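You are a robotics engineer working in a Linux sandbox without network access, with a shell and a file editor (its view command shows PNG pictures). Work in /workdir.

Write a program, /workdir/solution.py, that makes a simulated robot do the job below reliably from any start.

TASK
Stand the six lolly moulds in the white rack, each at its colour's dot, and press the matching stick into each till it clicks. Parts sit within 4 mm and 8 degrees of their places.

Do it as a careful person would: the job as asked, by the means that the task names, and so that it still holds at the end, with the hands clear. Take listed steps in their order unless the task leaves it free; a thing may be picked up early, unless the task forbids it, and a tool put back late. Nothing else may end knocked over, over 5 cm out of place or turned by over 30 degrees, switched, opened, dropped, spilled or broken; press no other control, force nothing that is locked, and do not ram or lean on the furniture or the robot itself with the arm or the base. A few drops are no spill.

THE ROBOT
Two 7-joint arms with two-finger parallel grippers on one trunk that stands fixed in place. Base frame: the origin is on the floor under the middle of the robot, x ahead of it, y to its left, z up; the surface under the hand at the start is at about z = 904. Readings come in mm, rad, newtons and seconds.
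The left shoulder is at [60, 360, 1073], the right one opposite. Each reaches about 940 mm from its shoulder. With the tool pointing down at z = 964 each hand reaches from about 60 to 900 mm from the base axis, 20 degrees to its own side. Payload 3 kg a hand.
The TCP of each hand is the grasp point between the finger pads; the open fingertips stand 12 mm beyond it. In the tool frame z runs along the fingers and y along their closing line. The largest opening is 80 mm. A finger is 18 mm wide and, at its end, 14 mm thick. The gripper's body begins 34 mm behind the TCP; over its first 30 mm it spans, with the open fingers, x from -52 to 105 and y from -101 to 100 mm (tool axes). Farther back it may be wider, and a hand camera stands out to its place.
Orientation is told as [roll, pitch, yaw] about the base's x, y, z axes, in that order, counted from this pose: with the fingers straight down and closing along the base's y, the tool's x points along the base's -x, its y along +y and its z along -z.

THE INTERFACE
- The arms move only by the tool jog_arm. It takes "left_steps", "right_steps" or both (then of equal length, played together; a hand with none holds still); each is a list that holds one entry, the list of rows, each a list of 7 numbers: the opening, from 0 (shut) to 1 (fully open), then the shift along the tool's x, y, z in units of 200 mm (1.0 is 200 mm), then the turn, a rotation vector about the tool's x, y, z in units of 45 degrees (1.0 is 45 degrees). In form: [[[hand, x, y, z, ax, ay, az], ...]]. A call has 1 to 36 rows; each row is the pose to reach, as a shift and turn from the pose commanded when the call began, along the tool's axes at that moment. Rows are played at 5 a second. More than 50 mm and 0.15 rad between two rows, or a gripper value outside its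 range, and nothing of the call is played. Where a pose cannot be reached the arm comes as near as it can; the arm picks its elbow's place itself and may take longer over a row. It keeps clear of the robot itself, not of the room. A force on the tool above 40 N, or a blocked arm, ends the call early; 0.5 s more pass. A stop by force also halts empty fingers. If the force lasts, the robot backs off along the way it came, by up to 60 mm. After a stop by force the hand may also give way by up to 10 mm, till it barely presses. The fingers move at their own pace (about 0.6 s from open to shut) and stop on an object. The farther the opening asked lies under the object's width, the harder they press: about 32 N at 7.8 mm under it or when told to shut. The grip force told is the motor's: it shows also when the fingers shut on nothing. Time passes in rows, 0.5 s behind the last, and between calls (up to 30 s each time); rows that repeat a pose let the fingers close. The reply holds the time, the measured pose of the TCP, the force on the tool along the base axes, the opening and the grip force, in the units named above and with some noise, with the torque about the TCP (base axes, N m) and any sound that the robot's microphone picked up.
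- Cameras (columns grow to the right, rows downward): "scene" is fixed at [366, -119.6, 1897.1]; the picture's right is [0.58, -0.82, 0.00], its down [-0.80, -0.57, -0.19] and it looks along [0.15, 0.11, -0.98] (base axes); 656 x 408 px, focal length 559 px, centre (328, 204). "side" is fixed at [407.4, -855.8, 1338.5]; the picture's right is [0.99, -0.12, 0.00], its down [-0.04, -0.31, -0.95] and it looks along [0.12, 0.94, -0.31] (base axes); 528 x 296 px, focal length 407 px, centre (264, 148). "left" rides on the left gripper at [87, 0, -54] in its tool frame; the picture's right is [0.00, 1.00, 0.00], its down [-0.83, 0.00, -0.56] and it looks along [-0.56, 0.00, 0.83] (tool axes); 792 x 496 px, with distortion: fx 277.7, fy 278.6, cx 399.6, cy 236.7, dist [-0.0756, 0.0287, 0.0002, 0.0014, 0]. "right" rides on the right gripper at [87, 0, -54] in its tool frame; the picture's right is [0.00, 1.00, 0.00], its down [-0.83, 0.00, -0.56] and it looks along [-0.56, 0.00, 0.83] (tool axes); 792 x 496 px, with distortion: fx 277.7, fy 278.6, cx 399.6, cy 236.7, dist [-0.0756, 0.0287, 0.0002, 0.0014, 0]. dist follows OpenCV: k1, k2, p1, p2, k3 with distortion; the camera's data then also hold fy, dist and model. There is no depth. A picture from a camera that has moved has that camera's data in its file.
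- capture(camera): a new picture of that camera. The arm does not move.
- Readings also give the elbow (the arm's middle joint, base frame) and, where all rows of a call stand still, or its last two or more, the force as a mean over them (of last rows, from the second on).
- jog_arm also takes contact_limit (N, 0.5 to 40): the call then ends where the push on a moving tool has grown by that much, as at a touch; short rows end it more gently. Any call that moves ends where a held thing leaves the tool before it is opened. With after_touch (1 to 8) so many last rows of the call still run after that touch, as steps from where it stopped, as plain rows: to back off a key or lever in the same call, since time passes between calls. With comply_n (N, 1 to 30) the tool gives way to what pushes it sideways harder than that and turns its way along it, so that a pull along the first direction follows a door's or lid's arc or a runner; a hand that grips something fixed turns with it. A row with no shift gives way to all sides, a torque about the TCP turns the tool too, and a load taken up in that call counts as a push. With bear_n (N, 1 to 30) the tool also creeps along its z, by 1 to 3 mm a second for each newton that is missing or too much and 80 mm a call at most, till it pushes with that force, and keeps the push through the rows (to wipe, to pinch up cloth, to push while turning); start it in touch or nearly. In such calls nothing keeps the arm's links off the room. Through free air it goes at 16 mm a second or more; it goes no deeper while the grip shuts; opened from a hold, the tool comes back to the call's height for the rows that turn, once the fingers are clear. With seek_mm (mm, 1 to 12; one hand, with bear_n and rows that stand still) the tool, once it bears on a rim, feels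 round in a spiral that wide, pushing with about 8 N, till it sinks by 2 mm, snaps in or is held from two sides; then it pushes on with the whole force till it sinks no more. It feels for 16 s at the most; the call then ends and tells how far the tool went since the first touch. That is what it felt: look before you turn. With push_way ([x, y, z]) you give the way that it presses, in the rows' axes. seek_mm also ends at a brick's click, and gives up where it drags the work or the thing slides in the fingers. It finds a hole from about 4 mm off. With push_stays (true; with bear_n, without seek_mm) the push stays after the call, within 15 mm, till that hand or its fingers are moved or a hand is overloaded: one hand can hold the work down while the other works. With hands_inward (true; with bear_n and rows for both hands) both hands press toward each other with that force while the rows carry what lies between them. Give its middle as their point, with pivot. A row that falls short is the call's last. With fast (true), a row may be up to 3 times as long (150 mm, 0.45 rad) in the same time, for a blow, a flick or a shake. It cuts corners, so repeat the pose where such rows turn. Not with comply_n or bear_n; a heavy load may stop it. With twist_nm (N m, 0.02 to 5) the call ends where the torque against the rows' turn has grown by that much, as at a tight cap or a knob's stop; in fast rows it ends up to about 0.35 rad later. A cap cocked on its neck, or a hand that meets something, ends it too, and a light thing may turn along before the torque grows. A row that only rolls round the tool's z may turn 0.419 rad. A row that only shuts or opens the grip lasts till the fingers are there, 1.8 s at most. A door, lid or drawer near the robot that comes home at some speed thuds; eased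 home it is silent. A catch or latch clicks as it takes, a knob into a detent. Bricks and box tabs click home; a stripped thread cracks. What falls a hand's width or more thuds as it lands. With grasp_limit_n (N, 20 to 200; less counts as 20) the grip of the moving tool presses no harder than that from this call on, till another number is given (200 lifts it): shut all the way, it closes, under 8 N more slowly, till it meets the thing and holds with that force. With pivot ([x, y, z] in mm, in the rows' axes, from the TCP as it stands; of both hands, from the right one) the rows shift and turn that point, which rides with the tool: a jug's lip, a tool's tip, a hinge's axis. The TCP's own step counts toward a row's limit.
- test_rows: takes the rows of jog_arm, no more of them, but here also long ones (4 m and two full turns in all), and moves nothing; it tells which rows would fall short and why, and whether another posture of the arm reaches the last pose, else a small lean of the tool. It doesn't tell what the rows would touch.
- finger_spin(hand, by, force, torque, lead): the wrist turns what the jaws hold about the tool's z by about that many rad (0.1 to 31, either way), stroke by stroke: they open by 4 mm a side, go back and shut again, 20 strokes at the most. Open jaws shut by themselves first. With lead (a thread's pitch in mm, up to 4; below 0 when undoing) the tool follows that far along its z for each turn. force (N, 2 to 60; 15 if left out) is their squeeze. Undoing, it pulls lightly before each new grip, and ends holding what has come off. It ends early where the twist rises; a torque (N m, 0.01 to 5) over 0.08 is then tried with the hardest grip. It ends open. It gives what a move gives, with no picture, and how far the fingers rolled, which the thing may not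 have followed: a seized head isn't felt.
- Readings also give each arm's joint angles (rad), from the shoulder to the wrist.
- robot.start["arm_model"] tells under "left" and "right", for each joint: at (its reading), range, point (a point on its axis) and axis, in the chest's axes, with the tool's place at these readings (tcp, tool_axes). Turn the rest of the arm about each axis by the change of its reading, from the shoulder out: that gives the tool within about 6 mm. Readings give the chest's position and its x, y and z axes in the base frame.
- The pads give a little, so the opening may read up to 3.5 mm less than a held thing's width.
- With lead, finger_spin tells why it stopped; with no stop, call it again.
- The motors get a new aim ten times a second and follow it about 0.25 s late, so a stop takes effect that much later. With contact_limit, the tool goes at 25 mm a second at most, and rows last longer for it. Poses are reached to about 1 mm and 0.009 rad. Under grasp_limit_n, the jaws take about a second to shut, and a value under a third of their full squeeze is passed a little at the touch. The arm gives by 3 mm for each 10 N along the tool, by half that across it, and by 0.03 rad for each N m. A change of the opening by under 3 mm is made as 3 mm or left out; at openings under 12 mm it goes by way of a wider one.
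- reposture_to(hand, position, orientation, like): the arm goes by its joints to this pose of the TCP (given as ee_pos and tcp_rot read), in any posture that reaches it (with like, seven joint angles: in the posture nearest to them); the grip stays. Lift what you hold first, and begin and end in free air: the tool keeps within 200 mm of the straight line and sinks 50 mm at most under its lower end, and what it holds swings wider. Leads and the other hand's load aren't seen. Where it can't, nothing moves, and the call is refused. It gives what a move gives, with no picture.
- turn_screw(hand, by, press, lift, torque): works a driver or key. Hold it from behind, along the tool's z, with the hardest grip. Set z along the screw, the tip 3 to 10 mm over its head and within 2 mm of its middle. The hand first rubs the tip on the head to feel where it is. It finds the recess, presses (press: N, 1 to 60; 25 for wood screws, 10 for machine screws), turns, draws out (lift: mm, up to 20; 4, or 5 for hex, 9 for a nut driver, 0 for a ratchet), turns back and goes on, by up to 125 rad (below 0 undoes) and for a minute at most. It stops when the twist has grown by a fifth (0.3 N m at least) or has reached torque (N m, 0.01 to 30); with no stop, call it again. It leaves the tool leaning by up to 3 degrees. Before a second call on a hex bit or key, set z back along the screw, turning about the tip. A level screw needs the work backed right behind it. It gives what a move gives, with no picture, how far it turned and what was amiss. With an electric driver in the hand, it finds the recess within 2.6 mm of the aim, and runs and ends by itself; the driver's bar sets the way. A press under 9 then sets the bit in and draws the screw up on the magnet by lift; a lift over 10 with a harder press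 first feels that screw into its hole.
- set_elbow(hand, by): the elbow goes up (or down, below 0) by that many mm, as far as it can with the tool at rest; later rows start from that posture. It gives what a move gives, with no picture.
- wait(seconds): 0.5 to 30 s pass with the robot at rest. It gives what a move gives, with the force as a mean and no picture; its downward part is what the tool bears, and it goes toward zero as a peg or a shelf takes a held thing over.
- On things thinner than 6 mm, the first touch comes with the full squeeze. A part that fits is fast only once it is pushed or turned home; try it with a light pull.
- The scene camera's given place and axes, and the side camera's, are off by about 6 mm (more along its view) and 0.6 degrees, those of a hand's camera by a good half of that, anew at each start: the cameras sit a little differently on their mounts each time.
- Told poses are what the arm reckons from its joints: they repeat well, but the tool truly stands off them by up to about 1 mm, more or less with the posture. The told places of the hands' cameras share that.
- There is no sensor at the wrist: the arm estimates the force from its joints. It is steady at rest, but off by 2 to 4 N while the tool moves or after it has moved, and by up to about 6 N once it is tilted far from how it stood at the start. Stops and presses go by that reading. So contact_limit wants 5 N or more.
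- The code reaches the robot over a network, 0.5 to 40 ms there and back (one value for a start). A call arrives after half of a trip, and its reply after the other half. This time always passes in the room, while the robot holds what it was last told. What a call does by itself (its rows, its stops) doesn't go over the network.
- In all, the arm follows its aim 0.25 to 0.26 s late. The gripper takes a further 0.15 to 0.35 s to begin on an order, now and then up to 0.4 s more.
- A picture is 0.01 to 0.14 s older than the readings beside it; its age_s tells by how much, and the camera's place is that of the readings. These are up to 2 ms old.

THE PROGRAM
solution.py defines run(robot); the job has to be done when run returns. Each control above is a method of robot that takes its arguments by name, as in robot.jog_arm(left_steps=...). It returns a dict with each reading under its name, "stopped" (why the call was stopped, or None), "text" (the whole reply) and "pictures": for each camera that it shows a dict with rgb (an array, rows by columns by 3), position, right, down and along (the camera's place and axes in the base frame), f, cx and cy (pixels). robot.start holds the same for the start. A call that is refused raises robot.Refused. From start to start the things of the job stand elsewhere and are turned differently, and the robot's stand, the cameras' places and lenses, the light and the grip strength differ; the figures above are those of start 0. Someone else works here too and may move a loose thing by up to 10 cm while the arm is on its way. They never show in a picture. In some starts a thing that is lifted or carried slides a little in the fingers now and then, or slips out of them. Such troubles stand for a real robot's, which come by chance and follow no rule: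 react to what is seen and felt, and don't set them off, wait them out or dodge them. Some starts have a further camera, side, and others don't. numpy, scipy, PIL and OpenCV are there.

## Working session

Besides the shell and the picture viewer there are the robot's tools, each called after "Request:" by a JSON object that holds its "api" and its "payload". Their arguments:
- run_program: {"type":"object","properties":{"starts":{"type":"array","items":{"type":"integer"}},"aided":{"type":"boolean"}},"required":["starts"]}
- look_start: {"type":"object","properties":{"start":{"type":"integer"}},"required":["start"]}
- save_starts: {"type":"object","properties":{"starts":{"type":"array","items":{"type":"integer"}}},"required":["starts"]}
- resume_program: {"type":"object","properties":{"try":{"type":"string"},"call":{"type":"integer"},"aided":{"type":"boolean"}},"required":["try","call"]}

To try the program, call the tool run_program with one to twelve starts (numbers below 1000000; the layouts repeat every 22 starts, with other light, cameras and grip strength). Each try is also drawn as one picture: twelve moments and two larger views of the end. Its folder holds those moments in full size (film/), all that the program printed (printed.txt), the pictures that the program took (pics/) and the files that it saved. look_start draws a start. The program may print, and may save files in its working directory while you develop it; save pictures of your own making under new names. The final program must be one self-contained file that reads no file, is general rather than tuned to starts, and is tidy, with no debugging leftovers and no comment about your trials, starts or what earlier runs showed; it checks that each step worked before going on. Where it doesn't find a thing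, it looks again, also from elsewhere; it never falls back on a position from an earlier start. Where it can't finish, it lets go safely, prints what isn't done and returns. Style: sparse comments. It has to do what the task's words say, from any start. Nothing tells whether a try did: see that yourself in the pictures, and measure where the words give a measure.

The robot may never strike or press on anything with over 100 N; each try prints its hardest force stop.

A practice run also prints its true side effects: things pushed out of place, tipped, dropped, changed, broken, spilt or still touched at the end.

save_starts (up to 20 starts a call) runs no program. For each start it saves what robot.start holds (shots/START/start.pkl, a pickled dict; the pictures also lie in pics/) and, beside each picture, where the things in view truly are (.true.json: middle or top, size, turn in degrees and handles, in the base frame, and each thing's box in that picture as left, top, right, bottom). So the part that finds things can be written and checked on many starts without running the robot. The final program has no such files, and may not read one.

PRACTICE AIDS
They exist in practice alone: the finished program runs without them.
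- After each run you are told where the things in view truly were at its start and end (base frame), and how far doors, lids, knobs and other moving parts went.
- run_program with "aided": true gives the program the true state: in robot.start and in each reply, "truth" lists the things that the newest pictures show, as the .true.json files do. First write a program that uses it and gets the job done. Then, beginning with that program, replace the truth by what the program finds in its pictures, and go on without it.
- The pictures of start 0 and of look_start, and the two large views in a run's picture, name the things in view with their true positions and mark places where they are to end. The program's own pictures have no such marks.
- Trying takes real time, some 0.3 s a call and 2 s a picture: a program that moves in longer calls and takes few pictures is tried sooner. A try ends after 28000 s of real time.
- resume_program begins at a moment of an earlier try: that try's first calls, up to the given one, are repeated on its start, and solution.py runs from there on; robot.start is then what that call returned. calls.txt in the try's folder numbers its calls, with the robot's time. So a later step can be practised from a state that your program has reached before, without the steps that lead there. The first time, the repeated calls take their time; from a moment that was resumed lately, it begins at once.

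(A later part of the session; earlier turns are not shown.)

```bash
cd /workdir && cat src/f_plan.py
```

```text
# ---------------------------------------------------------------- planning

REGRASP, RISKY, AWKWARD, COSTLY = 3.0, 15.0, 26.0, 50.0
Pick = collections.namedtuple('Pick', 'cost hand tool slant hold width opening base change')
Put = collections.namedtuple('Put', 'cost tool final')
Drag = collections.namedtuple('Drag', 'cost hand tool slant opening shift')
# The places (the goal first) and the cost of finishing from each; the holds' own costs; for each hand and hold
# the cost of finishing, and the best place of each kind.
Onward = collections.namedtuple('Onward', 'places values own held best')


def crowding(room, least, ample, weight=1):
    return weight * (1 - np.maximum(room, 0) / ample) ** 2 + 10 * np.maximum(least - room, 0)


def alike(poses, T, distance):
    return (norm(poses[..., :3, 3] - T[:3, 3]) < distance) & ((poses * T)[..., :3, :3].sum((-1, -2)) > 2.88)


def cheapest(picks):
    return picks[0].cost if picks else np.inf


def fittest(picks):
    """The cheapest picks, but only two for one hand and hold."""
    counts, kept = collections.Counter(), []
    for pick in sorted(picks, key=lambda pick: pick.cost):
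        counts[pick.hand, pick.base] += 1
        if counts[pick.hand, pick.base] <= 2:
            kept.append(pick)
    return kept[:80]


def swung(T, holds, tools):
    """Where a part that lies at T gets to as skewed fingers close on it and turn it on the counter."""
    ways, pivots = np.stack([T @ holds, tools])[..., :2, 1] @ (1, 1j), tools[..., :3, 3]
    return pose(pivots, turn(np.multiply.outer(np.angle(ways[1] * ways[0].conj()), EZ))) @ shifted(T, -pivots)


def clear_height(tool, slant, carried, world):
    """The least height above the tool pose at which the hand and its load are well clear."""
    heights = np.arange(35, 150, 6)
    return heights[np.argmax(carried.at(withdrawn(tool, heights, slant)).clearance(world, 18) - 0.06 * heights)]


class Planner:
    """Rates holds, and chains them by way of stops on the free counter where one hold won't do."""

    def __init__(self, scene, arms, random):
        self.scene, self.arms, self.random, self.tables = scene, arms, random, {}

    def rate(self, part, tools, openings, extra=0.0, T=None, slant=0.0, most=COSTLY):
        """For each hand the cost, if under `most`, of coming down to each tool pose; the part lies at T if given."""
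        surfaces, obstacles, cases = self.scene.surfaces(), self.scene.obstacles(part), tools.shape[:-2]
        tools, openings = tools.reshape(-1, 4, 4), np.broadcast_to(openings, cases).ravel()
        tilt = np.arccos(np.clip(-tools[:, 2, 2], -1, 1))
        costs = np.broadcast_to(extra, (2,) + cases).reshape(2, -1) + np.where(tilt < 1.4, tilt ** 2, np.inf)
        costs[~np.array([arm.in_range(tools) for arm in self.arms.values()])] = np.inf
        for snag in self.scene.snags:
            costs += 2.5 * alike(tools, snag, 20)
        live = np.flatnonzero(costs.min(0) < most)
        costs[:, live] += crowding(gripper(openings[live]).at(tools[live]).clearance(surfaces, 4), 0.7, 4)
        room = np.full(len(tools), 12.0)
        for height in (0, 14, 32, 55, 80):
            live = np.flatnonzero(costs.min(0) + crowding(room, 2, 12, 8) < most)
            lifted = withdrawn(tools[live], height, slant)
            room[live] = np.minimum(room[live], gripper(openings[live]).at(lifted).clearance(obstacles, 12))
            if slant and height > 14:
                load = part.solids().at(lifted @ inv(tools[live]))
                room[live] = np.minimum(room[live], load.clearance(obstacles, 8) + 4)
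        costs += crowding(room, 2, 12, 8)
        if T is not None:
            live = np.flatnonzero(costs.min(0) < most)
            passing = gripper(openings[live, None]).at(withdrawn(tools[live, None], np.array([0, 7, 14, 24]), slant))
            costs[:, live] += crowding(passing.clearance(part.shape.solids.at(T), 3.5).min(1), 0.5, 3.5, 3)
        for row, arm in zip(costs, self.arms.values()):
            live, others = np.split(np.argsort(row), [min((row < most).sum(), 1500)])
            row[others] = np.inf
            if len(live):
                way = withdrawn(tools[live, None], np.array([70, 14, 0]), slant)
                joints, strain = arm.track(arm.reach(way[:, 0], arm.rest)[0], way)
                free = (arm.solids(joints).clearance(surfaces + obstacles + arm.keep_off, 25) + (0, 0, 8)).min(1)
                row[live] += 2 * strain.max(1) + crowding(free, 5, 25, 3)
        return np.where(costs < most, costs, np.inf).reshape((2,) + cases)

    def stops(self, part):
        """Poses on the free counter in which the part may be put down for a new hold, and how it rests in each."""
        poses, things = [], self.scene.obstacles(part)
        rests = [0, 1, 2] if part.shape is MOULD else [0, 2]
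        R = part.shape.lying(rests, 30)
        for side in (-1, 0, 1):
            spots = grid(np.arange(-300, -205, 15), side * 120 + np.arange(-60, 61, 20), [0]).reshape(-1, 3)
            room = np.minimum(things.distance(apply(self.scene.kitchen, spots + 20 * EZ)), 125)
            spot = spots[np.argmax(room - 0.1 * norm(spots - (-260, side * 120, 0)))]
            lowest = (R[:, 2] @ part.shape.corners.T).min(1)
            poses.append(self.scene.kitchen @ pose(spot - np.outer(lowest, EZ), about(EZ, 10 * side) @ R))
        poses = np.vstack(poses)
        free = part.shape.solids.at(poses).clearance(things, 30) > 20
        return poses[free], np.resize(rests, len(poses))[free]

    def onward(self, part, direct=False):
        """How to finish from each hold: at the goal or, unless `direct`, by way of stops."""
        if (part, direct) not in self.tables:
            holds, places, kinds = part.shape.holds, self.scene.goal(part)[None], np.array([-1])
            if not direct:
                places, kinds = map(np.concatenate, zip((places, kinds), self.stops(part)))
            costs = np.array([self.rate(part, T @ twins(holds.poses), holds.widths + SPARE, T=T, most=15).min(1)
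                              for T in places])
            own = holds.costs + sum(2 * alike(twins(holds.poses), hold, 15).any(0) for hold in part.detours)
            values = np.where(kinds < 0, 0, np.inf)
            for _ in range(3):
                values[1:] = REGRASP + (costs[1:] + (costs + values[:, None, None]).min(0) + own).min((1, 2))
            totals = costs + values[:, None, None]
            best = [np.flatnonzero(kinds == kind)[totals[kinds == kind].argmin(0)] for kind in set(kinds)]
            self.tables[part, direct] = Onward(places, np.minimum(values, 25), own, totals.min(0) + own, np.array(best))
        return self.tables[part, direct]

    def insecurity(self, part, T, holds, skews, k):
        """The cost of pads that may miss the part, and of swinging it into other things, as skewed fingers close."""
        shape, turned = part.shape, swung(T, holds, T @ holds @ pose(R=skews))
        slides = 20 * apart(T, turned)[1] * (1 - np.abs(holds[:, 2, 1]))
        shares = np.minimum(*(shape.overlap(raised(holds, s), skews, shape.holds.widths[k]) for s in (slides, -slides)))
        shares /= np.minimum(shape.holds.shares[k], 0.28)
        shortfall = np.where(shares > 0.25, 17 * np.maximum(1 - shares, 0) + 55 * np.maximum(0.5 - shares, 0), np.inf)
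        world = self.scene.surfaces() + self.scene.obstacles(part)
        room = shape.solids.at(raised(np.concatenate([[T], turned]), 2)).clearance(world, 0)
        return shortfall + 0.8 * np.maximum(room[0] - room[1:], 0)

    def options(self, part, T, onward, bases, changes, most):
        """The best picks for holds that are shifted, turned and skewed; skewed fingers turn the part as they close."""
        holds, slant, k = part.shape.holds, float(T[2, 2] < 0.97), bases % len(onward.own)
        if self.scene.socketed(part):
            changes = changes * (1, 1, 1, 0, 1, 0)
        kept = twins(holds.poses).reshape(-1, 4, 4)[bases] @ small(changes * (1, 0, 1, 0, 1, 0))
        skews, widths, angles = turn(changes[:, 3:] * (1, 0, 1)), holds.widths[k], np.abs(changes[:, 3::2])
        spans = widths / np.cos(angles).prod(-1) + 18 * np.tan(angles).sum(-1)
        tools, openings = T @ kept @ pose(R=skews), np.minimum(spans + SPARE + changes[:, 1], 80)
        extra = 10 * norm(angles) + 40 * np.maximum(angles - (0.5, 0.8), 0).sum(1) + 0.1 * norm(changes[:, :3])
        costs = self.rate(part, tools, openings, onward.held[:, k] + extra, T, slant, most)

        def best(costs, count):
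            order = np.argsort(costs, None)[:min(np.isfinite(costs).sum(), count)]
            return np.unravel_index(order, costs.shape)

        hands, cases = best(costs, 400)
        costs, rough = np.full_like(costs, np.inf), costs
        costs[hands, cases] = rough[hands, cases] + self.insecurity(part, T, kept[cases], skews[cases], k[cases])
        hands, cases = best(costs, 100)
        places = onward.best[:, hands, k[cases]]
        finishing = self.rate_puts(part, onward, places, kept[cases], widths[cases])[hands, :, :, np.arange(len(cases))]
        costs = costs[hands, cases] + np.maximum(
            finishing.min((1, 2)) + onward.own[k[cases]] - onward.held[hands, k[cases]], 0)
        return [Pick(cost, HANDS[hand], tools[i], slant, kept[i], widths[i], openings[i], bases[i], changes[i])
                for cost, hand, i in zip(costs, hands, cases) if cost < most]

    def picks(self, part, effort, shift=0, most=COSTLY):
        """Ways to take the part, best first; with effort also by way of stops, and bettered in so many rounds."""
        onward, random, T = self.onward(part, direct=not effort), self.random, shifted(part.T, shift)
        bases = np.arange(2 * len(onward.own))
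        picks = fittest(self.options(part, T, onward, bases, np.zeros((len(bases), 6)), most))
        for generation in range(effort):
            if cheapest(picks) < onward.held.min() + 5:
                break
            if generation % 10 == 0 or not picks:
                parents = np.tile(bases, 8)
                changes = random.triangular(-1, 0, 1, (len(parents), 6)) * (5, 0, 6, 0.6, 0.15, 0.85)
            else:
                chosen = [picks[i] for i in (random.random(500) ** 2 * len(picks)).astype(int)]
                parents = np.array([pick.base for pick in chosen])
                changes = random.normal(size=(500, 6)) * (2, 1, 2, 0.12, 0.12, 0.12) * random.uniform(0.15, 1, (500, 1))
                changes += [pick.change for pick in chosen]
            picks = fittest(picks + self.options(part, T, onward, parents, changes, 400))
        return [pick for pick in picks if pick.cost < most]

    def rate_puts(self, part, onward, places, holds, widths):
        """Costs by hand, twin and place. At a stop the fingers may touch the counter a little before the part does."""
        tools = raised(onward.places[places], 3 * (places > 0)) @ twins(holds)[:, None]
        return self.rate(part, tools, widths + SPARE, onward.values[places], most=400)

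    def puts(self, part, hand, hold, width, to_goal):
        """Ways to put the held part down, best first."""
        def rated(final):
            onward = self.onward(part, direct=final)
            places = np.arange(0 if final else 1, len(onward.places))
            costs = self.rate_puts(part, onward, places, hold, width)[HANDS.index(hand)]
            return [Put(costs[twin, k], onward.places[places[k]] @ twins(hold)[twin], final)
                    for twin, k in zip(*np.nonzero(costs < COSTLY))]

        puts = rated(final=True) if to_goal else []
        if not any(put.cost < REGRASP + 1 for put in puts):
            puts += rated(final=False)
        return sorted(puts, key=lambda put: put.cost)

    def drag(self, part, shift):
        """The best way to rest the shut fingertips on the part and draw it along by the shift."""
        spread = np.array([6, 0, 34, 1, 1, np.pi])
        kept, new = np.zeros((0, 6)), self.random.uniform(-1, 1, (12000, 6)) * spread
        for _ in range(15):
            x = np.clip(np.vstack([kept, new]), -spread, spread)
            points, R = apply(part.T, x[:, :3]), from_swing(x)[:, :3, :3]
            for _ in range(30):
                points += np.outer(part.solids().distance(points) < 0, EZ)
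            tips = np.c_[np.clip(-8 * R[:, 2, :2], -1, 1) * (9, 15), np.full(len(R), 12)]
            tools = pose(points - (R @ tips[..., None])[..., 0], R)
            touching = np.abs(fingers(0).at(tools).clearance(part.solids(), 5)) < 1.5
            costs = self.rate(part, tools, 0, np.where(touching, 0.1 * norm(x[:, :3]), np.inf), slant=1.0, most=1000)
            some = np.argsort(costs.min(0))[:370]
            way = shifted(tools[some], np.linspace(shift / 4, shift, 4)[:, None])
            costs = costs[:, some] + self.rate(part, way, 0, slant=1.0, most=1000).max(1)
            order = np.argsort(costs.min(0))[:100]
            kept = x[some[order]]
            new = np.tile(kept, (4, 1)) + self.random.normal(size=(400, 6)) * (1, 0, 3, 0.06, 0.06, 0.1)
        cost = costs[:, order[0]]
        return Drag(cost.min(), HANDS[cost.argmin()], tools[some[order[0]]], 1.0, 0.0, shift)

    def drags(self, part, later, most):
        """Ways to draw the part to where the planner `later` can take it for less than `most`, best first."""
        headings = about(EZ, np.arange(0, 360, 15)) @ self.scene.kitchen[:3, 0]
        shifts = np.multiply.outer([25, 50, 80, 130, 200, 270], headings).reshape(-1, 3)
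        ways = raised(shifted(part.T, shifts[:, None] * np.linspace(0, 1, 12)[:, None]), 3)
        sunk = -part.shape.solids.at(ways).clearance(self.scene.obstacles(part) + self.scene.surfaces(), 0).min(1)
        costs, taking = 0.03 * norm(shifts) + 3 * sunk, np.full(len(shifts), 400.0)
        some = np.flatnonzero(sunk < 6)
        for effort, count in ((3, 12), (20, 6)):
            for k in some:
                taking[k] = min(taking[k], cheapest(later.picks(part, effort, shifts[k], 400)))
            some = some[np.argsort((costs + taking)[some])[:count]]
        drags = {k: self.drag(part, shifts[k]) for k in some if taking[k] < most}
        return sorted((drag._replace(cost=drag.cost + costs[k] + taking[k]) for k, drag in drags.items()
                       if drag.cost < min(most, 1.5 * COSTLY)), key=lambda drag: drag.cost)
```

```bash
cd /workdir && cat src/g_job.py
```

```text
# ---------------------------------------------------------------- the job

SURVEY = np.array([(60, 148, 212, 0, 0, -1.57), (95, 90, 205, 0, 0, 0),
                   (-25, 105, 215, 0, 0, 0.95), (-190, 130, 250, 0, 0.3, 0)])
UNSEEN = boxes((-380, 260, -340, 340, 0, 150))
ROUNDS, TRIES = 40, 14
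# Where a part's foot may be instead (mm across and along the fingers' closing line), likeliest first.
FEELS = ((0, 0), (-3.5, 0), (3.5, 0), (0, 2.5), (0, -2.5), (-7, 0), (7, 0))
Load = collections.namedtuple('Load', 'part hand hold width')


def other(hand):
    return HANDS[hand == 'left']


def carried(load, margin=0.0):
    return gripper(load.width) + load.part.shape.solids.at(inv(load.hold)).grown(margin)


class Job:
    def __init__(self, robot):
        self.body, self.scene, self.load = Body(robot), None, None
        self.spots = SURVEY

    def planner(self, scene=None):
        return Planner(scene or self.scene, self.body.arms, self.body.random)

    def world(self, hand, without=None):
        robot = self.body.solids(other(hand)) + self.body.arms[hand].keep_off
        return robot + self.scene.surfaces() + self.scene.obstacles(without)

    @contextlib.contextmanager
    def risking(self, tool):
        """If this goes wrong, later plans shun the tool pose."""
        self.scene.snags.append(tool)
        yield
        self.scene.snags.pop()

    def go(self, hand, poses, solids, world, speed=1.0, opening=None):
        """Move to the first pose, if there is a free way and the arm can go on through the others."""
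        arm = self.body.arms[hand]
        self.body.straighten(hand, solids, world)
        way = self.body.route(hand, self.body.joints(hand), poses[0], solids, world)
        if way is None:
            return False
        joints, strain = arm.track(way[1], poses[None], slack=0.05)
        if not np.isfinite(strain).all() or arm.solids(joints).clearance(world, 0).min() < -5:
            note(self, '  refused', strain.max(), arm.solids(joints).clearance(world, 0).min())  #D
            return False
        self.body.follow(hand, way[0], speed, opening)
        return True

    def park(self, hand):
        home = self.body.arms[hand].home
        away = apart(self.body.tool(hand), home)[0] > 20
        if away and not self.go(hand, home[None], gripper(80), self.world(hand), opening=80):
            raise Trouble('the %s hand has no free way back' % hand)

    # ---- looking

    def find_kitchen(self):
        body = self.body
        rack = find_rack([body.view(name, picture) for name, picture in body.state['pictures'].items()])
        crowd = boxes((420, 1000, -900, 900, 0, COUNTER_HEIGHT + 225),
                      (620, 1000, -900, 900, COUNTER_HEIGHT + 500, 3000))
        for hand, offset in itertools.product(HANDS * 2, ((130, -330), (130, -500), (0, 0))):
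            if rack is None:
                goal = shifted(body.arms[hand].home, (offset[0], offset[1] * body.arms[hand].side, 0))
                with contextlib.suppress(Trouble):
                    self.go(hand, goal[None], gripper(80), crowd + body.solids(other(hand)))
                rack = find_rack([body.look(hand), body.look('scene')])
        self.scene = None if rack is None else Scene(rack)

    def look_round(self, hand, spots):
        """Pictures from above the counter, each taken as near its spot as the arm gets."""
        arm, views = self.body.arms[hand], []
        world = self.world(hand)
        if gripper(80).at(self.body.tool(hand)).clearance(UNSEEN.at(self.scene.kitchen), 9) > 8:
            world = world + UNSEEN.at(self.scene.kitchen)
        for spot in spots:
            T = self.scene.kitchen @ from_swing(spot * np.tile((1, arm.side), 3))
            goals = shifted(T, np.outer(np.arange(0, 200, 15), unit((arm.points[0] - T[:3, 3]) * (1, 1, 0))))
            joints, strain = arm.reach(goals, arm.rest)
            room = np.minimum(gripper(80).at(goals).clearance(world, 20), arm.solids(joints).clearance(world, 20))
            goals = goals[(strain < 0.8) & (room > 8)][:2]
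            if any(self.go(hand, goal[None], gripper(80), world, opening=80) for goal in goals):
                views.append(self.body.look(hand))
        return views

    def survey(self):
        """Look at everything with both hands, each time from other spots, and bring the scene up to date."""
        scene, spots = self.scene, self.spots
        self.spots = SURVEY + self.body.random.uniform(-1, 1, SURVEY.shape) * (25, 20, 0, 0, 0, 0.2)
        self.park('right')
        views = self.look_round('left', spots)
        self.park('left')
        views.append(self.body.look('scene'))
        views += self.look_round('right', spots[::-1])
        if scene.slots is None:
            scene.study_rack(views)
        elif not scene.follow_rack(views):
            rack = find_rack(views)
            if rack is None or not scene.follow_rack(views, rack, (12, 8, 5, 3, 1.5, 1)):
                raise Trouble('the rack is not to be seen')
        if scene.slots is None:
            raise Trouble('the dots cannot be told apart')
        scene.locate(views)
        for part in scene.parts:
            part.tries += 3 * (part.T is None)
        note(self, 'survey', scene.rack[:3, 3], [p.name for p in scene.parts if p.T is None])  #D
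        keep(self, 'survey', views)  #D

    def check(self, part, view):
        """See that the rack and the other parts are still where they were."""
        scene = self.scene
        keep(self, 'check', [view], part, part.T)  #D
        if not scene.follow_rack([view]):
            raise Trouble('the rack has moved')
        for neighbour in scene.parts:
            if neighbour is part or neighbour.T is None or neighbour.doubted:
                continue
            if scene.missing(neighbour, [view]):
                neighbour.doubted = True
                raise Trouble('the %s has moved' % neighbour.name)

    def look_at_load(self, play=0.0):
        """Correct the hold by a picture; `play` (rad) is how far the part may have turned as the fingers shut."""
        part, hand, hold, _ = self.load
        view = self.body.look(hand)
        fit = self.scene.in_hand(part, view.tool @ inv(hold), view, play)
        note(self, '  hand %.2f %d' % fit[1:], offset(inv(hold), inv(view.tool) @ fit.T))  #D
        keep(self, 'hand', [view], part, fit.T)  #D
        if fit.agreement < (0.3 if part.tries < 2 else 0.2):
            raise Trouble('the %s does not show in the hand' % part.name)
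        self.load, part.T = self.load._replace(hold=inv(fit.T) @ view.tool), fit.T
        try:
            self.check(part, view)
        finally:
            part.T = None

    # ---- handling

    def approach(self, part, picks):
        """Bring a hand over the part for the best pick that it can get to."""
        for pick in picks[:10]:
            hand = pick.hand
            self.park(other(hand))
            world = self.world(hand)
            height = clear_height(pick.tool, pick.slant, gripper(pick.opening), world)
            way = withdrawn(pick.tool, np.array([height, 14, 0]), pick.slant)
            self.scene.snags.append(pick.tool)
            if self.go(hand, way, gripper(pick.opening) + fingers(self.body.gap(hand)), world, opening=pick.opening):
                self.scene.snags.pop()
                note(self, 'take', part.name, hand, 'cost %.1f' % pick.cost, desc(pick.tool), *((pick.hold[:3, 3], 'w', pick.width) if isinstance(pick, Pick) else ('DRAG', pick.shift)), 'op %.0f' % pick.opening)  #D
                return pick
        raise Trouble('there is no free way to the %s' % part.name)

    def sight(self, part, picks):
        """Approach and look closely; gives the corrected pick if the part lies much as expected."""
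        pick, planned = self.approach(part, picks), part.T
        view = self.body.look(pick.hand)
        fit = self.scene.measure(part, view)
        note(self, '  hover %.2f %d' % fit[1:], offset(part.T, fit.T))  #D
        keep(self, 'hover', [view], part, fit.T)  #D
        if fit.agreement > (0.35 if part.tries < 2 else 0.2):
            part.T = fit.T
        elif fit.seen > 25:
            raise Trouble('the %s is not where it was' % part.name)
        self.check(part, view)
        distance, angle = apart(planned, part.T)
        return pick._replace(tool=part.T @ inv(planned) @ pick.tool) if distance < 5 and angle < 0.1 else None

    def drag(self, part, drags):
        """Draw a part that the fingers can't get round into the open."""
        part.tries += 1 if drags else 4
        body, drag = self.body, self.sight(part, drags)
        if drag is None:
            return
        hand, steps = drag.hand, int(norm(drag.shift) // 40) + 1
        self.scene.snags.append(drag.tool)
        if body.descend(hand, raised(drag.tool, -6), 5, drag.slant) > 11:
            raise Trouble('the fingers met something on the way to the %s' % part.name)
        for _ in range(steps):
            body.aims[hand] = tool = body.tool(hand)
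            stroke = shifted(tool, np.linspace(0, drag.shift / steps, 9))
            if body.play(hand, stroke, bear_n=6, push_way=(-tool[2, :3]).tolist()):
                break
            part.T = shifted(part.T, drag.shift / steps)
            note(self, '  dragged', body.tool(hand)[:3, 3], body.state[hand + '_wrist_force'])  #D
            keep(self, 'drag', [body.look(hand)], part, part.T)  #D
            if body.tool(hand)[2, 3] < drag.tool[2, 3] - 7:
                break
        body.aims[hand] = body.tool(hand)
        body.play(hand, raised(body.aims[hand], np.array([6, 12, 12])))
        body.aims[hand] = body.tool(hand)
        body.rise(hand, clear_height(body.aims[hand], drag.slant, gripper(0), self.world(hand)), drag.slant)

    def square(self, part, pick):
        """Turn a skewed mould by closing loosely round it; a full grip might shoot it away."""
        self.body.grip(pick.hand, pick.width)
        self.body.grip(pick.hand, pick.width + SPARE)
        note(self, '  squared', np.degrees(apart(part.T, swung(part.T, pick.hold, pick.tool))[1]))  #D
        part.T = blend(part.T, swung(part.T, pick.hold, pick.tool), 0.7)
        height = clear_height(pick.tool, pick.slant, gripper(pick.width + SPARE), self.world(pick.hand))
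        self.body.rise(pick.hand, height, pick.slant)

    def take(self, part, picks):
        """Grip and lift the part; a stick that already stands in its mould is pressed home instead."""
        body, scene = self.body, self.scene
        pick = self.sight(part, picks) or self.sight(part, self.planner().picks(part, 30))
        if pick is None:
            raise Trouble('the %s is hard to make out' % part.name)
        hand, tool, sunk = pick.hand, pick.tool, part.shape is STICK and scene.in_place(part, 3)
        with self.risking(tool):
            if body.descend(hand, tool, 8, pick.slant) > 4:
                raise Trouble('the fingers met something on the way to the %s' % part.name)
            if body.state['stopped']:
                body.aims[hand] = raised(body.tool(hand), 1)
            skewed = apart(part.T, swung(part.T, pick.hold, tool))[1] > 0.3
            if part.shape is MOULD and skewed and pick.cost > RISKY and part.tries < 8:
                return self.square(part, pick)
            body.grip(hand, 0)
            note(self, '  gap', body.gap(hand))  #D
            if body.gap(hand) < max(1.5, pick.width - 8):
                raise Trouble('the fingers missed the %s' % part.name)
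            if scene.socketed(part) and not sunk and body.creep(hand, raised(tool, 20)[None], 7) < -5:
                body.play(hand, tool[None])
                raise Trouble('the %s jams' % part.name)
        steady = apart(part.T @ pick.hold, tool)[1] < 0.02 and part.shape.ups(part.T)[:, 2].max() > np.cos(0.06)
        seat = raised(tool, (scene.goal(part) - part.T)[2, 3])
        self.load, part.T = Load(part, hand, pick.hold, pick.width), None
        part.clicked = sunk and self.press(hand, seat) < 3
        if part.clicked:
            return self.let_go(scene.goal(part))
        body.rise(hand, clear_height(body.aims[hand], pick.slant, carried(self.load, 4), self.world(hand)), pick.slant)
        self.look_at_load(0.0 if steady else 0.08)

    def bring(self, to_goal):
        """Carry the load to above a place for it; gives the part's pose at that place and whether it is its goal."""
        (part, hand, hold, _), solids = self.load, carried(self.load, 4)
        world, puts = self.world(hand), self.planner().puts(*self.load, to_goal)[:12]
        for from_higher in (False, True):
            if from_higher:
                self.go(hand, raised(self.body.aims[hand], 130)[None], solids, world, 0.7)
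            for put in puts:
                heights = np.array([clear_height(put.tool, 0, solids, world), 14, 0])
                if self.go(hand, raised(put.tool, heights), solids, world, 0.7):
                    note(self, '  put', 'goal' if put.final else 'stop', 'cost %.1f' % put.cost, desc(put.tool), (put.tool @ inv(hold))[:3, 3], from_higher)  #D
                    return put.tool @ inv(hold), put.final
        part.detours.append(hold)
        raise Trouble('there is no free way with the %s' % part.name)

    def press(self, hand, seat):
        """Push down to the seat and a little beyond, until it clicks; gives the height left to go."""
        self.body.clicked = False
        for heights, force in (((19, 14, 10, 7, 4, 2, 0, -2, -4), 28), ((-5, -6.5, -8, -10, -12, -14, -16), 20)):
            heights = np.minimum(heights, (self.body.aims[hand] - seat)[2, 3])
            self.body.creep(hand, raised(seat, np.unique(heights)[::-1]), force)
            left = (self.body.tool(hand) - seat)[2, 3]
            note(self, '  press %.1f' % left, self.body.state[hand + '_wrist_force'], self.body.clicked)  #D
            if self.body.clicked or self.body.state['stopped'] or self.body.push(hand) > 22:
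                break
        return left

    def insert(self, place):
        """Put the load into its slot or its mould, feeling for the opening if it lands on the rim."""
        body, (part, hand, hold, _) = self.body, self.load
        lever, hop = hold[2, 3] - part.shape.corners[:, 2].min(), 0
        for across, along in FEELS:
            seat = place @ hold @ pose((0, along, 0), turn(-across / lever * EY))
            if part.shape is MOULD:
                left, hop = body.descend(hand, raised(seat, -12), 7, hop=hop) - 12, 5
                note(self, '  lowered %.1f' % left, across, along, body.state[hand + '_wrist_force'])  #D
                if left < 20:
                    return left > -9
            elif body.descend(hand, raised(seat, 25), 8, hop=hop) > 3:
                hop = 5
            else:
                left, hop = self.press(hand, seat), 20
                if body.clicked or left < 3:
                    return body.clicked or left > -9
        return False

    def let_go(self, place):
        body, (part, hand, _, width) = self.body, self.load
        if body.push(hand) > 6:
            body.play(hand, raised(body.tool(hand), 0.5)[None])
        body.grip(hand, max(width, body.gap(hand)) + SPARE)
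        self.load, part.T = None, place
        body.rise(hand, clear_height(body.aims[hand], 0, gripper(body.opening[hand]), self.world(hand)), speed=0.5)
        part.clicked |= part.shape is STICK and body.clicked and self.scene.in_place(part)

    def put(self, to_goal):
        """Put the load at its goal if that is wanted and the hold allows it, else on the free counter."""
        body, scene, (part, hand) = self.body, self.scene, self.load[:2]
        for attempt in range(4):
            place, final = self.bring(to_goal)
            rack, planned = scene.rack, self.load.hold
            self.look_at_load()
            distance, angle = apart(planned, self.load.hold)
            if (distance > 5 or angle > 0.12) and attempt < 3:
                continue
            above = body.aims[hand][2, 3]
            if final:
                place = scene.rack @ inv(rack) @ place
                if self.insert(place):
                    self.let_go(place)
                    if not scene.done(part):
                        raise Trouble('the %s did not click' % part.name)
                    return
                scene.snags.append(place @ self.load.hold)
                to_goal = False
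            elif body.descend(hand, raised(place @ self.load.hold, -4), 7) < 14:
                part.detours.append(self.load.hold)
                return self.let_go(place)
            body.rise(hand, above - body.aims[hand][2, 3])
        raise Trouble('the %s would not go down' % part.name)

    def ready(self, part):
        """Moulds come first; a stick's turn comes when no mould is left to try."""
        return part.shape is MOULD or (self.scene.in_place(self.scene.partner(part))
                                       and not any(p.shape is MOULD for p in self.waiting(lost=True)))

    def waiting(self, lost=False):
        return [part for part in self.scene.parts
                if not self.scene.done(part) and part.tries < TRIES and (lost or part.T is not None)]

    def advance(self, part, picks):
        """Take the part to its goal, or to the free counter if its turn has not come."""
        while picks and part.tries < TRIES:
            part.tries += 1
            self.take(part, picks)
            if self.load:
                self.put(self.ready(part))
            picks = self.ready(part) and not self.scene.in_place(part) and self.planner().picks(part, 20)

    def foresight(self, part):
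        """A planner for the time when the other parts are in the rack."""
        later = copy.deepcopy(self.scene, {id(thing): thing for thing in (MOULD, STICK, part)})
        for p in later.parts:
            if p is not part and (p.shape is MOULD or part.shape is STICK):
                p.T = later.goal(p)
        return self.planner(later)

    def eased(self, part, cost, later):
        """Whether a part that is awkward to take has been drawn to a better place."""
        drags = cost > AWKWARD and part.tries < 7 and self.planner().drags(part, later, min(cost - 5, COSTLY))
        if drags:
            self.drag(part, drags)
        return bool(drags)

    def easiest(self):
        """The next part and its picks; the search widens only while nothing easy turns up."""
        planner, parts = self.planner(), list(filter(self.ready, self.waiting()))
        upright = [part for part in parts if part.T[2, 2] > 0.97]
        for effort, some, most in ((0, upright, 6), (5, parts, 18), (40, parts, np.inf)):
            picks, part = min(((planner.picks(part, effort), part) for part in some),
                              key=lambda option: cheapest(option[0]), default=([], None))
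            if cheapest(picks) < most:
                return part, picks
        return None

    def work(self):
        """First clear away what the filled rack might shut in; then go from the easiest part to the hardest."""
        for part in self.waiting():
            if part.T[2, 2] < 0.97 and apply(inv(self.scene.rack), part.T[:3, 3])[0] > -165:
                now, later = self.planner(), self.foresight(part)
                then, now.tables = cheapest(later.picks(part, 20)), later.tables
                picks = now.picks(part, 20)
                note(self, 'pressing?', part.name, '%.1f %.1f' % (cheapest(picks), then))  #D
                if self.eased(part, min(cheapest(picks), then), later):
                    return
                risky = part.shape is MOULD and cheapest(picks) > RISKY
                if cheapest(picks) + (-3 if risky else 2) < then:
                    self.advance(part, picks)
        for part, picks in iter(self.easiest, None):
            if self.eased(part, cheapest(picks), self.planner()):
                return
            self.advance(part, picks)
        for part in filter(self.ready, self.waiting()):
            self.drag(part, self.planner().drags(part, self.planner(), np.inf))

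    def holding(self, hand):
        if self.load and self.load.hand == hand:
            self.body.grip(hand, 0)
            return self.body.gap(hand) > 1.5
        return False

    def recover(self):
        """Get the hands empty and clear of everything."""
        body = self.body
        for hand in HANDS:
            if self.holding(hand):
                with contextlib.suppress(Trouble):
                    body.rise(hand, clear_height(body.aims[hand], 0, carried(self.load, 4), self.world(hand)))
                    self.bring(False)
            if self.holding(hand):
                body.descend(hand, raised(body.aims[hand], COUNTER_HEIGHT - body.aims[hand][2, 3]), 7)
                self.let_go(None)
            elif gripper(body.gap(hand)).at(body.aims[hand]).clearance(self.world(hand), 20) < 15:
                body.grip(hand, max(body.opening[hand], body.gap(hand) + 6))
                body.rise(hand, clear_height(body.aims[hand], 1, gripper(body.opening[hand]), self.world(hand)), 1)
        self.load = None


def run(robot):
    job, troubled = Job(robot), False
    job.find_kitchen()
    if job.scene is None:
        return print('Not done: the rack was not found.')
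    for _ in range(ROUNDS):
        try:
            if troubled:
                job.recover()
            troubled = False
            job.survey()
            if not any(map(job.ready, job.waiting(lost=True))):
                break
            job.work()
        except Trouble as trouble:
            troubled = True
            print('Looking again, since %s.' % trouble)
            note(job, 'TROUBLE', trouble)  #D
            if DEBUG_STOP(job): break  #D
    if troubled:
        with contextlib.suppress(Trouble):
            job.recover()
    for hand in HANDS:
        with contextlib.suppress(Trouble):
            job.park(hand)
    undone = [part.name for part in job.scene.parts if not job.scene.done(part)]
    print('Not done: %s.' % ', '.join(undone) if undone else 'All six moulds stand in the rack with their sticks in.')
    finish(job)  #D
```

```bash
cd /workdir && cat src/b_shapes.py && cat dev/t_map.py dev/t_map4.py
```

```text
# ---------------------------------------------------------------- shapes

class Solids:
    """Boxes with rounded edges; their poses may have leading axes for many cases at once."""

    def __init__(self, T, half, radius):
        self.T, self.half, self.radius = T, half, radius

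    def __add__(self, other):
        cases = np.broadcast_shapes(self.T.shape[:-3], other.T.shape[:-3])
        return Solids(np.concatenate([np.broadcast_to(s.T, cases + s.T.shape[-3:]) for s in (self, other)], -3),
                      np.vstack([self.half, other.half]), np.r_[self.radius, other.radius])

    def at(self, T):
        return Solids(T[..., None, :, :] @ self.T, self.half, self.radius)

    def grown(self, margin):
        return Solids(self.T, self.half, self.radius + margin)

    def bounds(self):
        reach = (np.abs(self.T[..., :3, :3]) * self.half[:, None]).sum(-1) + self.radius[:, None]
        return self.T[..., :3, 3] - reach, self.T[..., :3, 3] + reach

    def clearance(self, fixed, limit):
        """For each case a lower bound of the gap to the fixed solids, up to `limit`."""
        cases = self.T.shape[:-3]
        T = self.T.reshape((-1,) + self.T.shape[-3:])
        low, high = (b.reshape(-1, len(self.half), 3) for b in self.bounds())
        result = np.full(len(T), float(limit))
        for k, (start, end) in enumerate(zip(*fixed.bounds())):
            near = True
            for axis in (2, 0, 1):
                near = near & (low[..., axis] < end[axis] + limit) & (high[..., axis] > start[axis] - limit)
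            case, box = np.nonzero(near)
            if len(case):
                gaps = box_gaps(inv(fixed.T[k]) @ T[case, box], fixed.half[k], self.half[box])
                np.minimum.at(result, case, gaps - fixed.radius[k] - self.radius[box])
        return result.reshape(cases)

    def hide(self, eye, points):
        """Which points lie behind one of the solids, seen from the eye."""
        T, size = inv(self.T), self.half + 0.7 * self.radius[:, None]
        start, hidden = apply(T, eye).T, [np.zeros(0, bool)]
        for first in range(0, len(points), 1000):
            way = (points[first:first + 1000] - eye) @ T[:, :3, :3].transpose(1, 2, 0) + 1e-9
            middle, spread = -start[:, None] / way, size.T[:, None] / np.abs(way)
            enter, leave = (middle - spread).max(0), (middle + spread).min(0)
            hidden.append(((enter < leave) & (enter < 1) & (leave > 0)).any(1))
        return np.concatenate(hidden)

    def distance(self, points):
        out = np.abs(apply(inv(self.T), points)) - self.half[:, None]
        return (norm(np.maximum(out, 0)) + np.minimum(out.max(-1), 0) - self.radius[:, None]).min(0)


def boxes(*rows):
    """Solids from rows of x0, x1, y0, y1, z0, z1 and, if rounded, the radius."""
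    rows = np.array([(*row, 0)[:7] for row in rows], float).reshape(-1, 7)
    low, high, radius = rows[:, 0:6:2], rows[:, 1:6:2], rows[:, 6]
    return Solids(pose((low + high) / 2), np.maximum((high - low) / 2 - radius[:, None], 0), radius)


def box_gaps(T, a, b):
    """Separation of boxes b, at the poses T, from the box a at the origin."""
    R, t = T[:, :3, :3], T[:, :3, 3]
    A = np.abs(R)
    faces = np.stack([np.abs(t) - a - (A * b[:, None]).sum(2),
                      np.abs((t[:, :, None] * R).sum(1)) - b - a @ A])
    gap = np.where(faces.max(-1) > 0, norm(np.maximum(faces, 0)), faces.max(-1)).max(0)
    i, j = [1, 2, 0], [2, 0, 1]
    edges = (np.abs(t[:, j, None] * R[:, i] - t[:, i, None] * R[:, j])
             - a[i, None] * A[:, j] - a[j, None] * A[:, i]
             - b[:, None, i] * A[:, :, j] - b[:, None, j] * A[:, :, i])
    edges = np.where(A < 0.999, edges / np.sqrt(np.maximum(1 - A * A, 1e-6)), -np.inf)
    return np.maximum(gap, edges.max((1, 2)))


def prism(z0, z1, lower, upper, radius):
    """Corners of an upright piece whose ends are rounded rectangles of these sizes."""
    angles = np.radians(np.arange(4)[:, None] * 90 + np.linspace(0.01, 89.99, 4)).ravel()
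    ring = np.c_[np.cos(angles), np.sin(angles)]
    return np.vstack([np.c_[np.sign(ring) * (np.array(size) / 2 - radius) + ring * radius, np.full(16, z)]
                      for z, size in ((z0, lower), (z1, upper))])


def yawed(x, y, degrees):
    return pose((x, y, 0), about(EZ, degrees))


# The rack's frame: origin under its middle, y along the row of slots, x away from the dots.
PITCH, RACK_TOP, DOT_X, SEAT = 54.0, 52.0, -23.0, 7.0
SLOT_Y = (np.arange(6) - 2.5) * PITCH
RACK = boxes((-36, 36, -168, 168, 0, 12), (-34, 22, -168, 168, 0, RACK_TOP))
PLATE = [prism(RACK_TOP - 3, RACK_TOP, (56, 57), (56, 57), 0) + (-6, y, 0) for y in np.linspace(-139.5, 139.5, 6)]
DOTS = [prism(RACK_TOP, RACK_TOP + 0.1, (15, 15), (15, 15), 7.5) + (DOT_X, y, 0) for y in SLOT_Y]

# The board's frame: origin on the counter under its middle, axes as the rack's.
COUNTER_HEIGHT, BOARD_THICKNESS = 904.0, 10.0
RACK_ON_BOARD = pose((4, 0, BOARD_THICKNESS))
BOARD = boxes((-140, 140, -185, 185, 0, BOARD_THICKNESS), (-130, -102, -160, 160, 0, 14))
HOLDERS = boxes((-133, -99, -168, 168, 10, 64), (95, 131, -168, 168, 10, 30))

# What to keep clear of, in the kitchen's frame: that of the board as it is first seen.
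COUNTER = boxes((-600, 400, -1200, 1200, -60, 0))
SCALE = boxes((-110, 110, -85, 85, 0, 18)).at(yawed(-40, -335, -6))
NEIGHBOURS = boxes(
    (-92, 177, 241, 409, -60, 206, 52),                                         # toaster
    (-120, -88, 303, 349, 141, 167, 5), (-103, -88, 282, 309, 23, 50, 4),       # its lever and knob
    (-75, 115, 460, 685, -40, 220, 40),                                         # kettle
    (85, 205, -460, -338, -50, 160, 42), (137, 153, -345, -288, 28, 137, 7),    # jug and handle
    (-150, -40, -560, -450, -30, 100, 30),                                      # mug
    (231, 293, -27, 35, 0, 80, 25),                                             # timer
    (186, 328, -234, -92, -10, 134, 70),                                        # teapot
    (210, 246, -110, -32, 40, 146, 14), (255, 300, -290, -220, 25, 128, 12),    # its spout and handle
    (244, 330, -410, -290, 0, 210),                                             # packet
    (305, 400, -1200, 1200, 0, 900),                                            # wall
    (21, 400, -22, 1200, 522, 1200),                                            # cupboard
    (159, 400, -1200, -71, 500, 530), (235, 400, -400, -100, 330, 500))         # shelf

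# In the tool's frame; a finger's y counts from its pad.
FINGER = boxes((-9, 9, 0, 15, -8, 12), (-10, 10, 0, 21, -19, -6), (-10.5, 10.5, 0, 27, -34, -17))
PAD = prism(-5.4, 8.6, (18, 8), (18, 8), 0) + (0.8, 4.8, 0)
PAD_POINTS = grid(np.linspace(-8, 8, 9), [0], np.linspace(-5, 11, 11)).reshape(-1, 3)
HAND = boxes((-21, 21, -102, 102, -108, -33, 6))
PALM = HAND + boxes((-52, -20, -17, 17, -80, -43, 2), (72, 108, -14, 14, -81, -46, 3), (20, 86, -6, 6, -100, -66),
                    (-45, 45, -45, 45, -215, -105, 28), (-30, 30, -92, 92, -162, -113, 18),
                    (-12, 12, -108, 108, -132, -100, 10))


def fingers(gap):
    side = np.multiply.outer(np.asarray(gap, float) / 2, EY)
    return FINGER.at(pose(side)) + FINGER.at(pose(-side, about(EZ, 180)))


def gripper(gap):
    return fingers(gap) + PALM


SPARE = 12.0
Holds = collections.namedtuple('Holds', 'poses widths costs shares')


def twins(poses):
    """Tool poses in a part's frame, and the same for the part turned by half a turn."""
    return np.stack([poses, HALF_TURN @ poses])


class Shape:
    """A kind of part. Its z runs from the closed end or the blade to the mouth or the handle; x is the wide way."""

    def __init__(self, name, height, pieces, solids, rests, slabs):
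        self.name, self.height, self.pieces, self.solids = name, height, pieces, solids
        self.corners = np.vstack(pieces)
        self.rests = np.array([about(axis, -tilt) for axis, tilt in rests])
        points = np.random.default_rng(0).uniform((-34, -26, -58), (34, 26, 58), (6000, 3))
        distance = solids.distance(points)
        self.core, self.shell = points[distance < 0][:70], points[(distance > 5) & (distance < 10)][:90]
        self.holds = Holds(*map(np.concatenate, zip(*(self.holds_on(*slab) for slab in slabs))))

    def holds_on(self, slab, closing, points, margin, cost):
        """The holds at these points that pinch the slab and keep `margin` off the rest of the part."""
        ways = about(closing, np.arange(0, 360, 15)) @ np.roll(closing, 1)
        poses = pose(grid(*points).reshape(-1, 1, 3), frame(ways, np.cross(closing, ways))).reshape(-1, 4, 4)
        covered = (slab.distance(apply(poses, PAD_POINTS).reshape(-1, 3)) < 0).reshape(len(poses), -1).mean(1)
        width = 2 * abs(slab.half[0] @ closing)
        free = gripper(width + 2 * margin).at(poses).clearance(self.solids, 9) > margin - 0.2
        good = np.flatnonzero(free & (covered > 0.15))
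        poses, widths = poses[good], np.full(len(good), width)
        return poses, widths, cost + 2 * (1 - covered[good]) ** 2, self.overlap(poses, np.eye(3)[None], widths)

    def overlap(self, holds, skews, widths):
        """The share of the worse placed pad that meets the part as the fingers close."""
        pads, ways, shares = PAD_POINTS @ skews.transpose(0, 2, 1), skews[:, None, :, 1], []
        for side in (0.35, -0.35):
            points = apply(holds, pads + ways * ((side * widths[:, None] - pads[..., 1]) / ways[..., 1])[..., None])
            shares.append((self.solids.distance(points.reshape(-1, 3)) < 0).reshape(-1, len(PAD_POINTS)).mean(1))
        return np.minimum(*shares)

    def ups(self, T):
        """The directions that would be straight up if the part at T were at rest on something level."""
        return np.vstack([self.rests[:, 2], self.rests[:, 2] * (-1, -1, 1)]) @ T[:3, :3].T

    def lying(self, rests, step):
        return (about(EZ, np.arange(0, 360, step))[:, None] @ self.rests[rests]).reshape(-1, 3, 3)


MOUTH = prism(39.6, 39.7, (35.1, 19.1), (35.1, 19.1), 1.5)
TUBE, TUBE_LEVELS = boxes((-19.5, 19.5, -11.5, 11.5, -40, 40)), (30, 21, 5, -12, -28)
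MOULD = Shape(
    'mould', SEAT + 40,
    [np.vstack([prism(-39.8, -38.6, (30.4, 14.6), (32.9, 17.1), 3),
                prism(-38.6, 39.7, (32.9, 17.1), (38.7, 22.7), 3)])],
    boxes((-17.5, 17.5, -9.5, 9.5, -40, -13, 2), (-18.5, 18.5, -10.5, 10.5, -17, 17, 2),
          (-19.5, 19.5, -11.5, 11.5, 13, 40, 2)),
    rests=((EX, 88), (EX, 0), (EY, 88), (EX, 180)),
    slabs=((TUBE, EY, ([0], [0], TUBE_LEVELS), 3, 0), (TUBE, EY, ([-12, 12], [0], TUBE_LEVELS), 3, 0.5),
           (TUBE, EX, ([0], [-8.5, 0, 8.5], TUBE_LEVELS), 3, 0.3)))

HANDLE, CAP = boxes((-9, 9, -6, 6, 7, 45)), boxes((-22, 22, -14, 14, 3.4, 7.3))
BLADE, PLUG = boxes((-5.3, 5.3, -1.5, 1.5, -47, -3)), boxes((-15.2, 15.2, -7.8, 7.8, -3.8, 4, 1))
HANDLE_END = [(40 + 7 * np.sin(a), 4 + 14 * np.cos(a)) for a in np.radians([0, 30, 60, 90])]
CAP_BORDER = ([-12, 0, 12], [20.5, 21.5], [5.35]), ([28], [-6, 0, 6], [5.35]), ([-24.5, 24.5], [14, 18], [5.35])
STICK = Shape(
    'stick', SEAT + 77,
    [prism(-46.8, -3, (10.6, 3), (10.6, 3), 1), prism(-3.8, 4, (30.4, 15.6), (30.4, 15.6), 2),
     prism(3.5, 7.3, (43.8, 27.8), (43.8, 27.8), 5),
     np.vstack([prism(6, z, (18, 12), (width, 12), 2) for z, width in HANDLE_END])],
    BLADE + PLUG + CAP + boxes((-9, 9, -6, 6, 4, 47, 3)),
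    rests=((EX, 102), (EX, 0), (EY, 111)),
    slabs=((HANDLE, EY, ([0], [0], [23, 28, 36]), 3, 0), (HANDLE, EY, ([-5, 5], [0], [23, 28]), 3, 0.3),
           (HANDLE, EX, ([0], [-7, -4, 0, 4, 7], [22, 27, 34]), 3, 0.3),
           (BLADE, EX, ([0], [-3, 3], [-22, -36]), 3, 1), (BLADE, EY, ([0], [0], [-22, -38]), 3, 0.8),
           *((CAP, closing, points, 0.5, 1.5) for closing in (EZ, -EZ) for points in CAP_BORDER)))


from k import *
import fake,time
np.set_printoptions(precision=1,suppress=True,linewidth=200)
D=pickle.load(open('/tmp/y2007.pkl','rb')); L=pickle.load(open('layouts.pkl','rb'))
j=Job(fake.Fake(5)); j.scene=sc=scene(L[5]); y=sc.parts[2]
for p in sc.parts[:6]:
    if p is not y: p.T=sc.goal(p)
y.T=D['T']
pl=j.planner()
def show(pk):
    ch=pk.change
    return '%.1f %s %s hold %s w%.0f op%.0f skew %.0f %.0f lean %.0f'%(pk.cost,pk.hand,desc(pk.tool),pk.hold[:3,3],pk.width,pk.opening,*np.degrees(ch[[3,5,4]]))
if __name__=='__main__':
  for s in eval(sys.argv[1]):
    t=time.process_time(); P=pl.picks(y,20,np.array([*s,0.]),400)
    print(s,y.T[:2,3]+s,P and show(P[0]),'| %.0fs'%(time.process_time()-t),flush=True)
from t_map import *
T0=y.T
for s in eval(sys.argv[1]):
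    y.T=shifted(T0,(*s,0))
    for it in range(3):
        P=pl.picks(y,20,0,400); pk=P[0]; sw=swung(y.T,pk.hold,pk.tool); a=apart(y.T,sw)[1]
        print(s,it,y.T[:2,3],'head %.0f'%np.degrees(np.arctan2(y.T[1,2],y.T[0,2])),show(pk),'swing %.2f'%a,flush=True)
        if a<.3 or pk.cost<RISKY: break
        y.T=blend(y.T,sw,.7)
```

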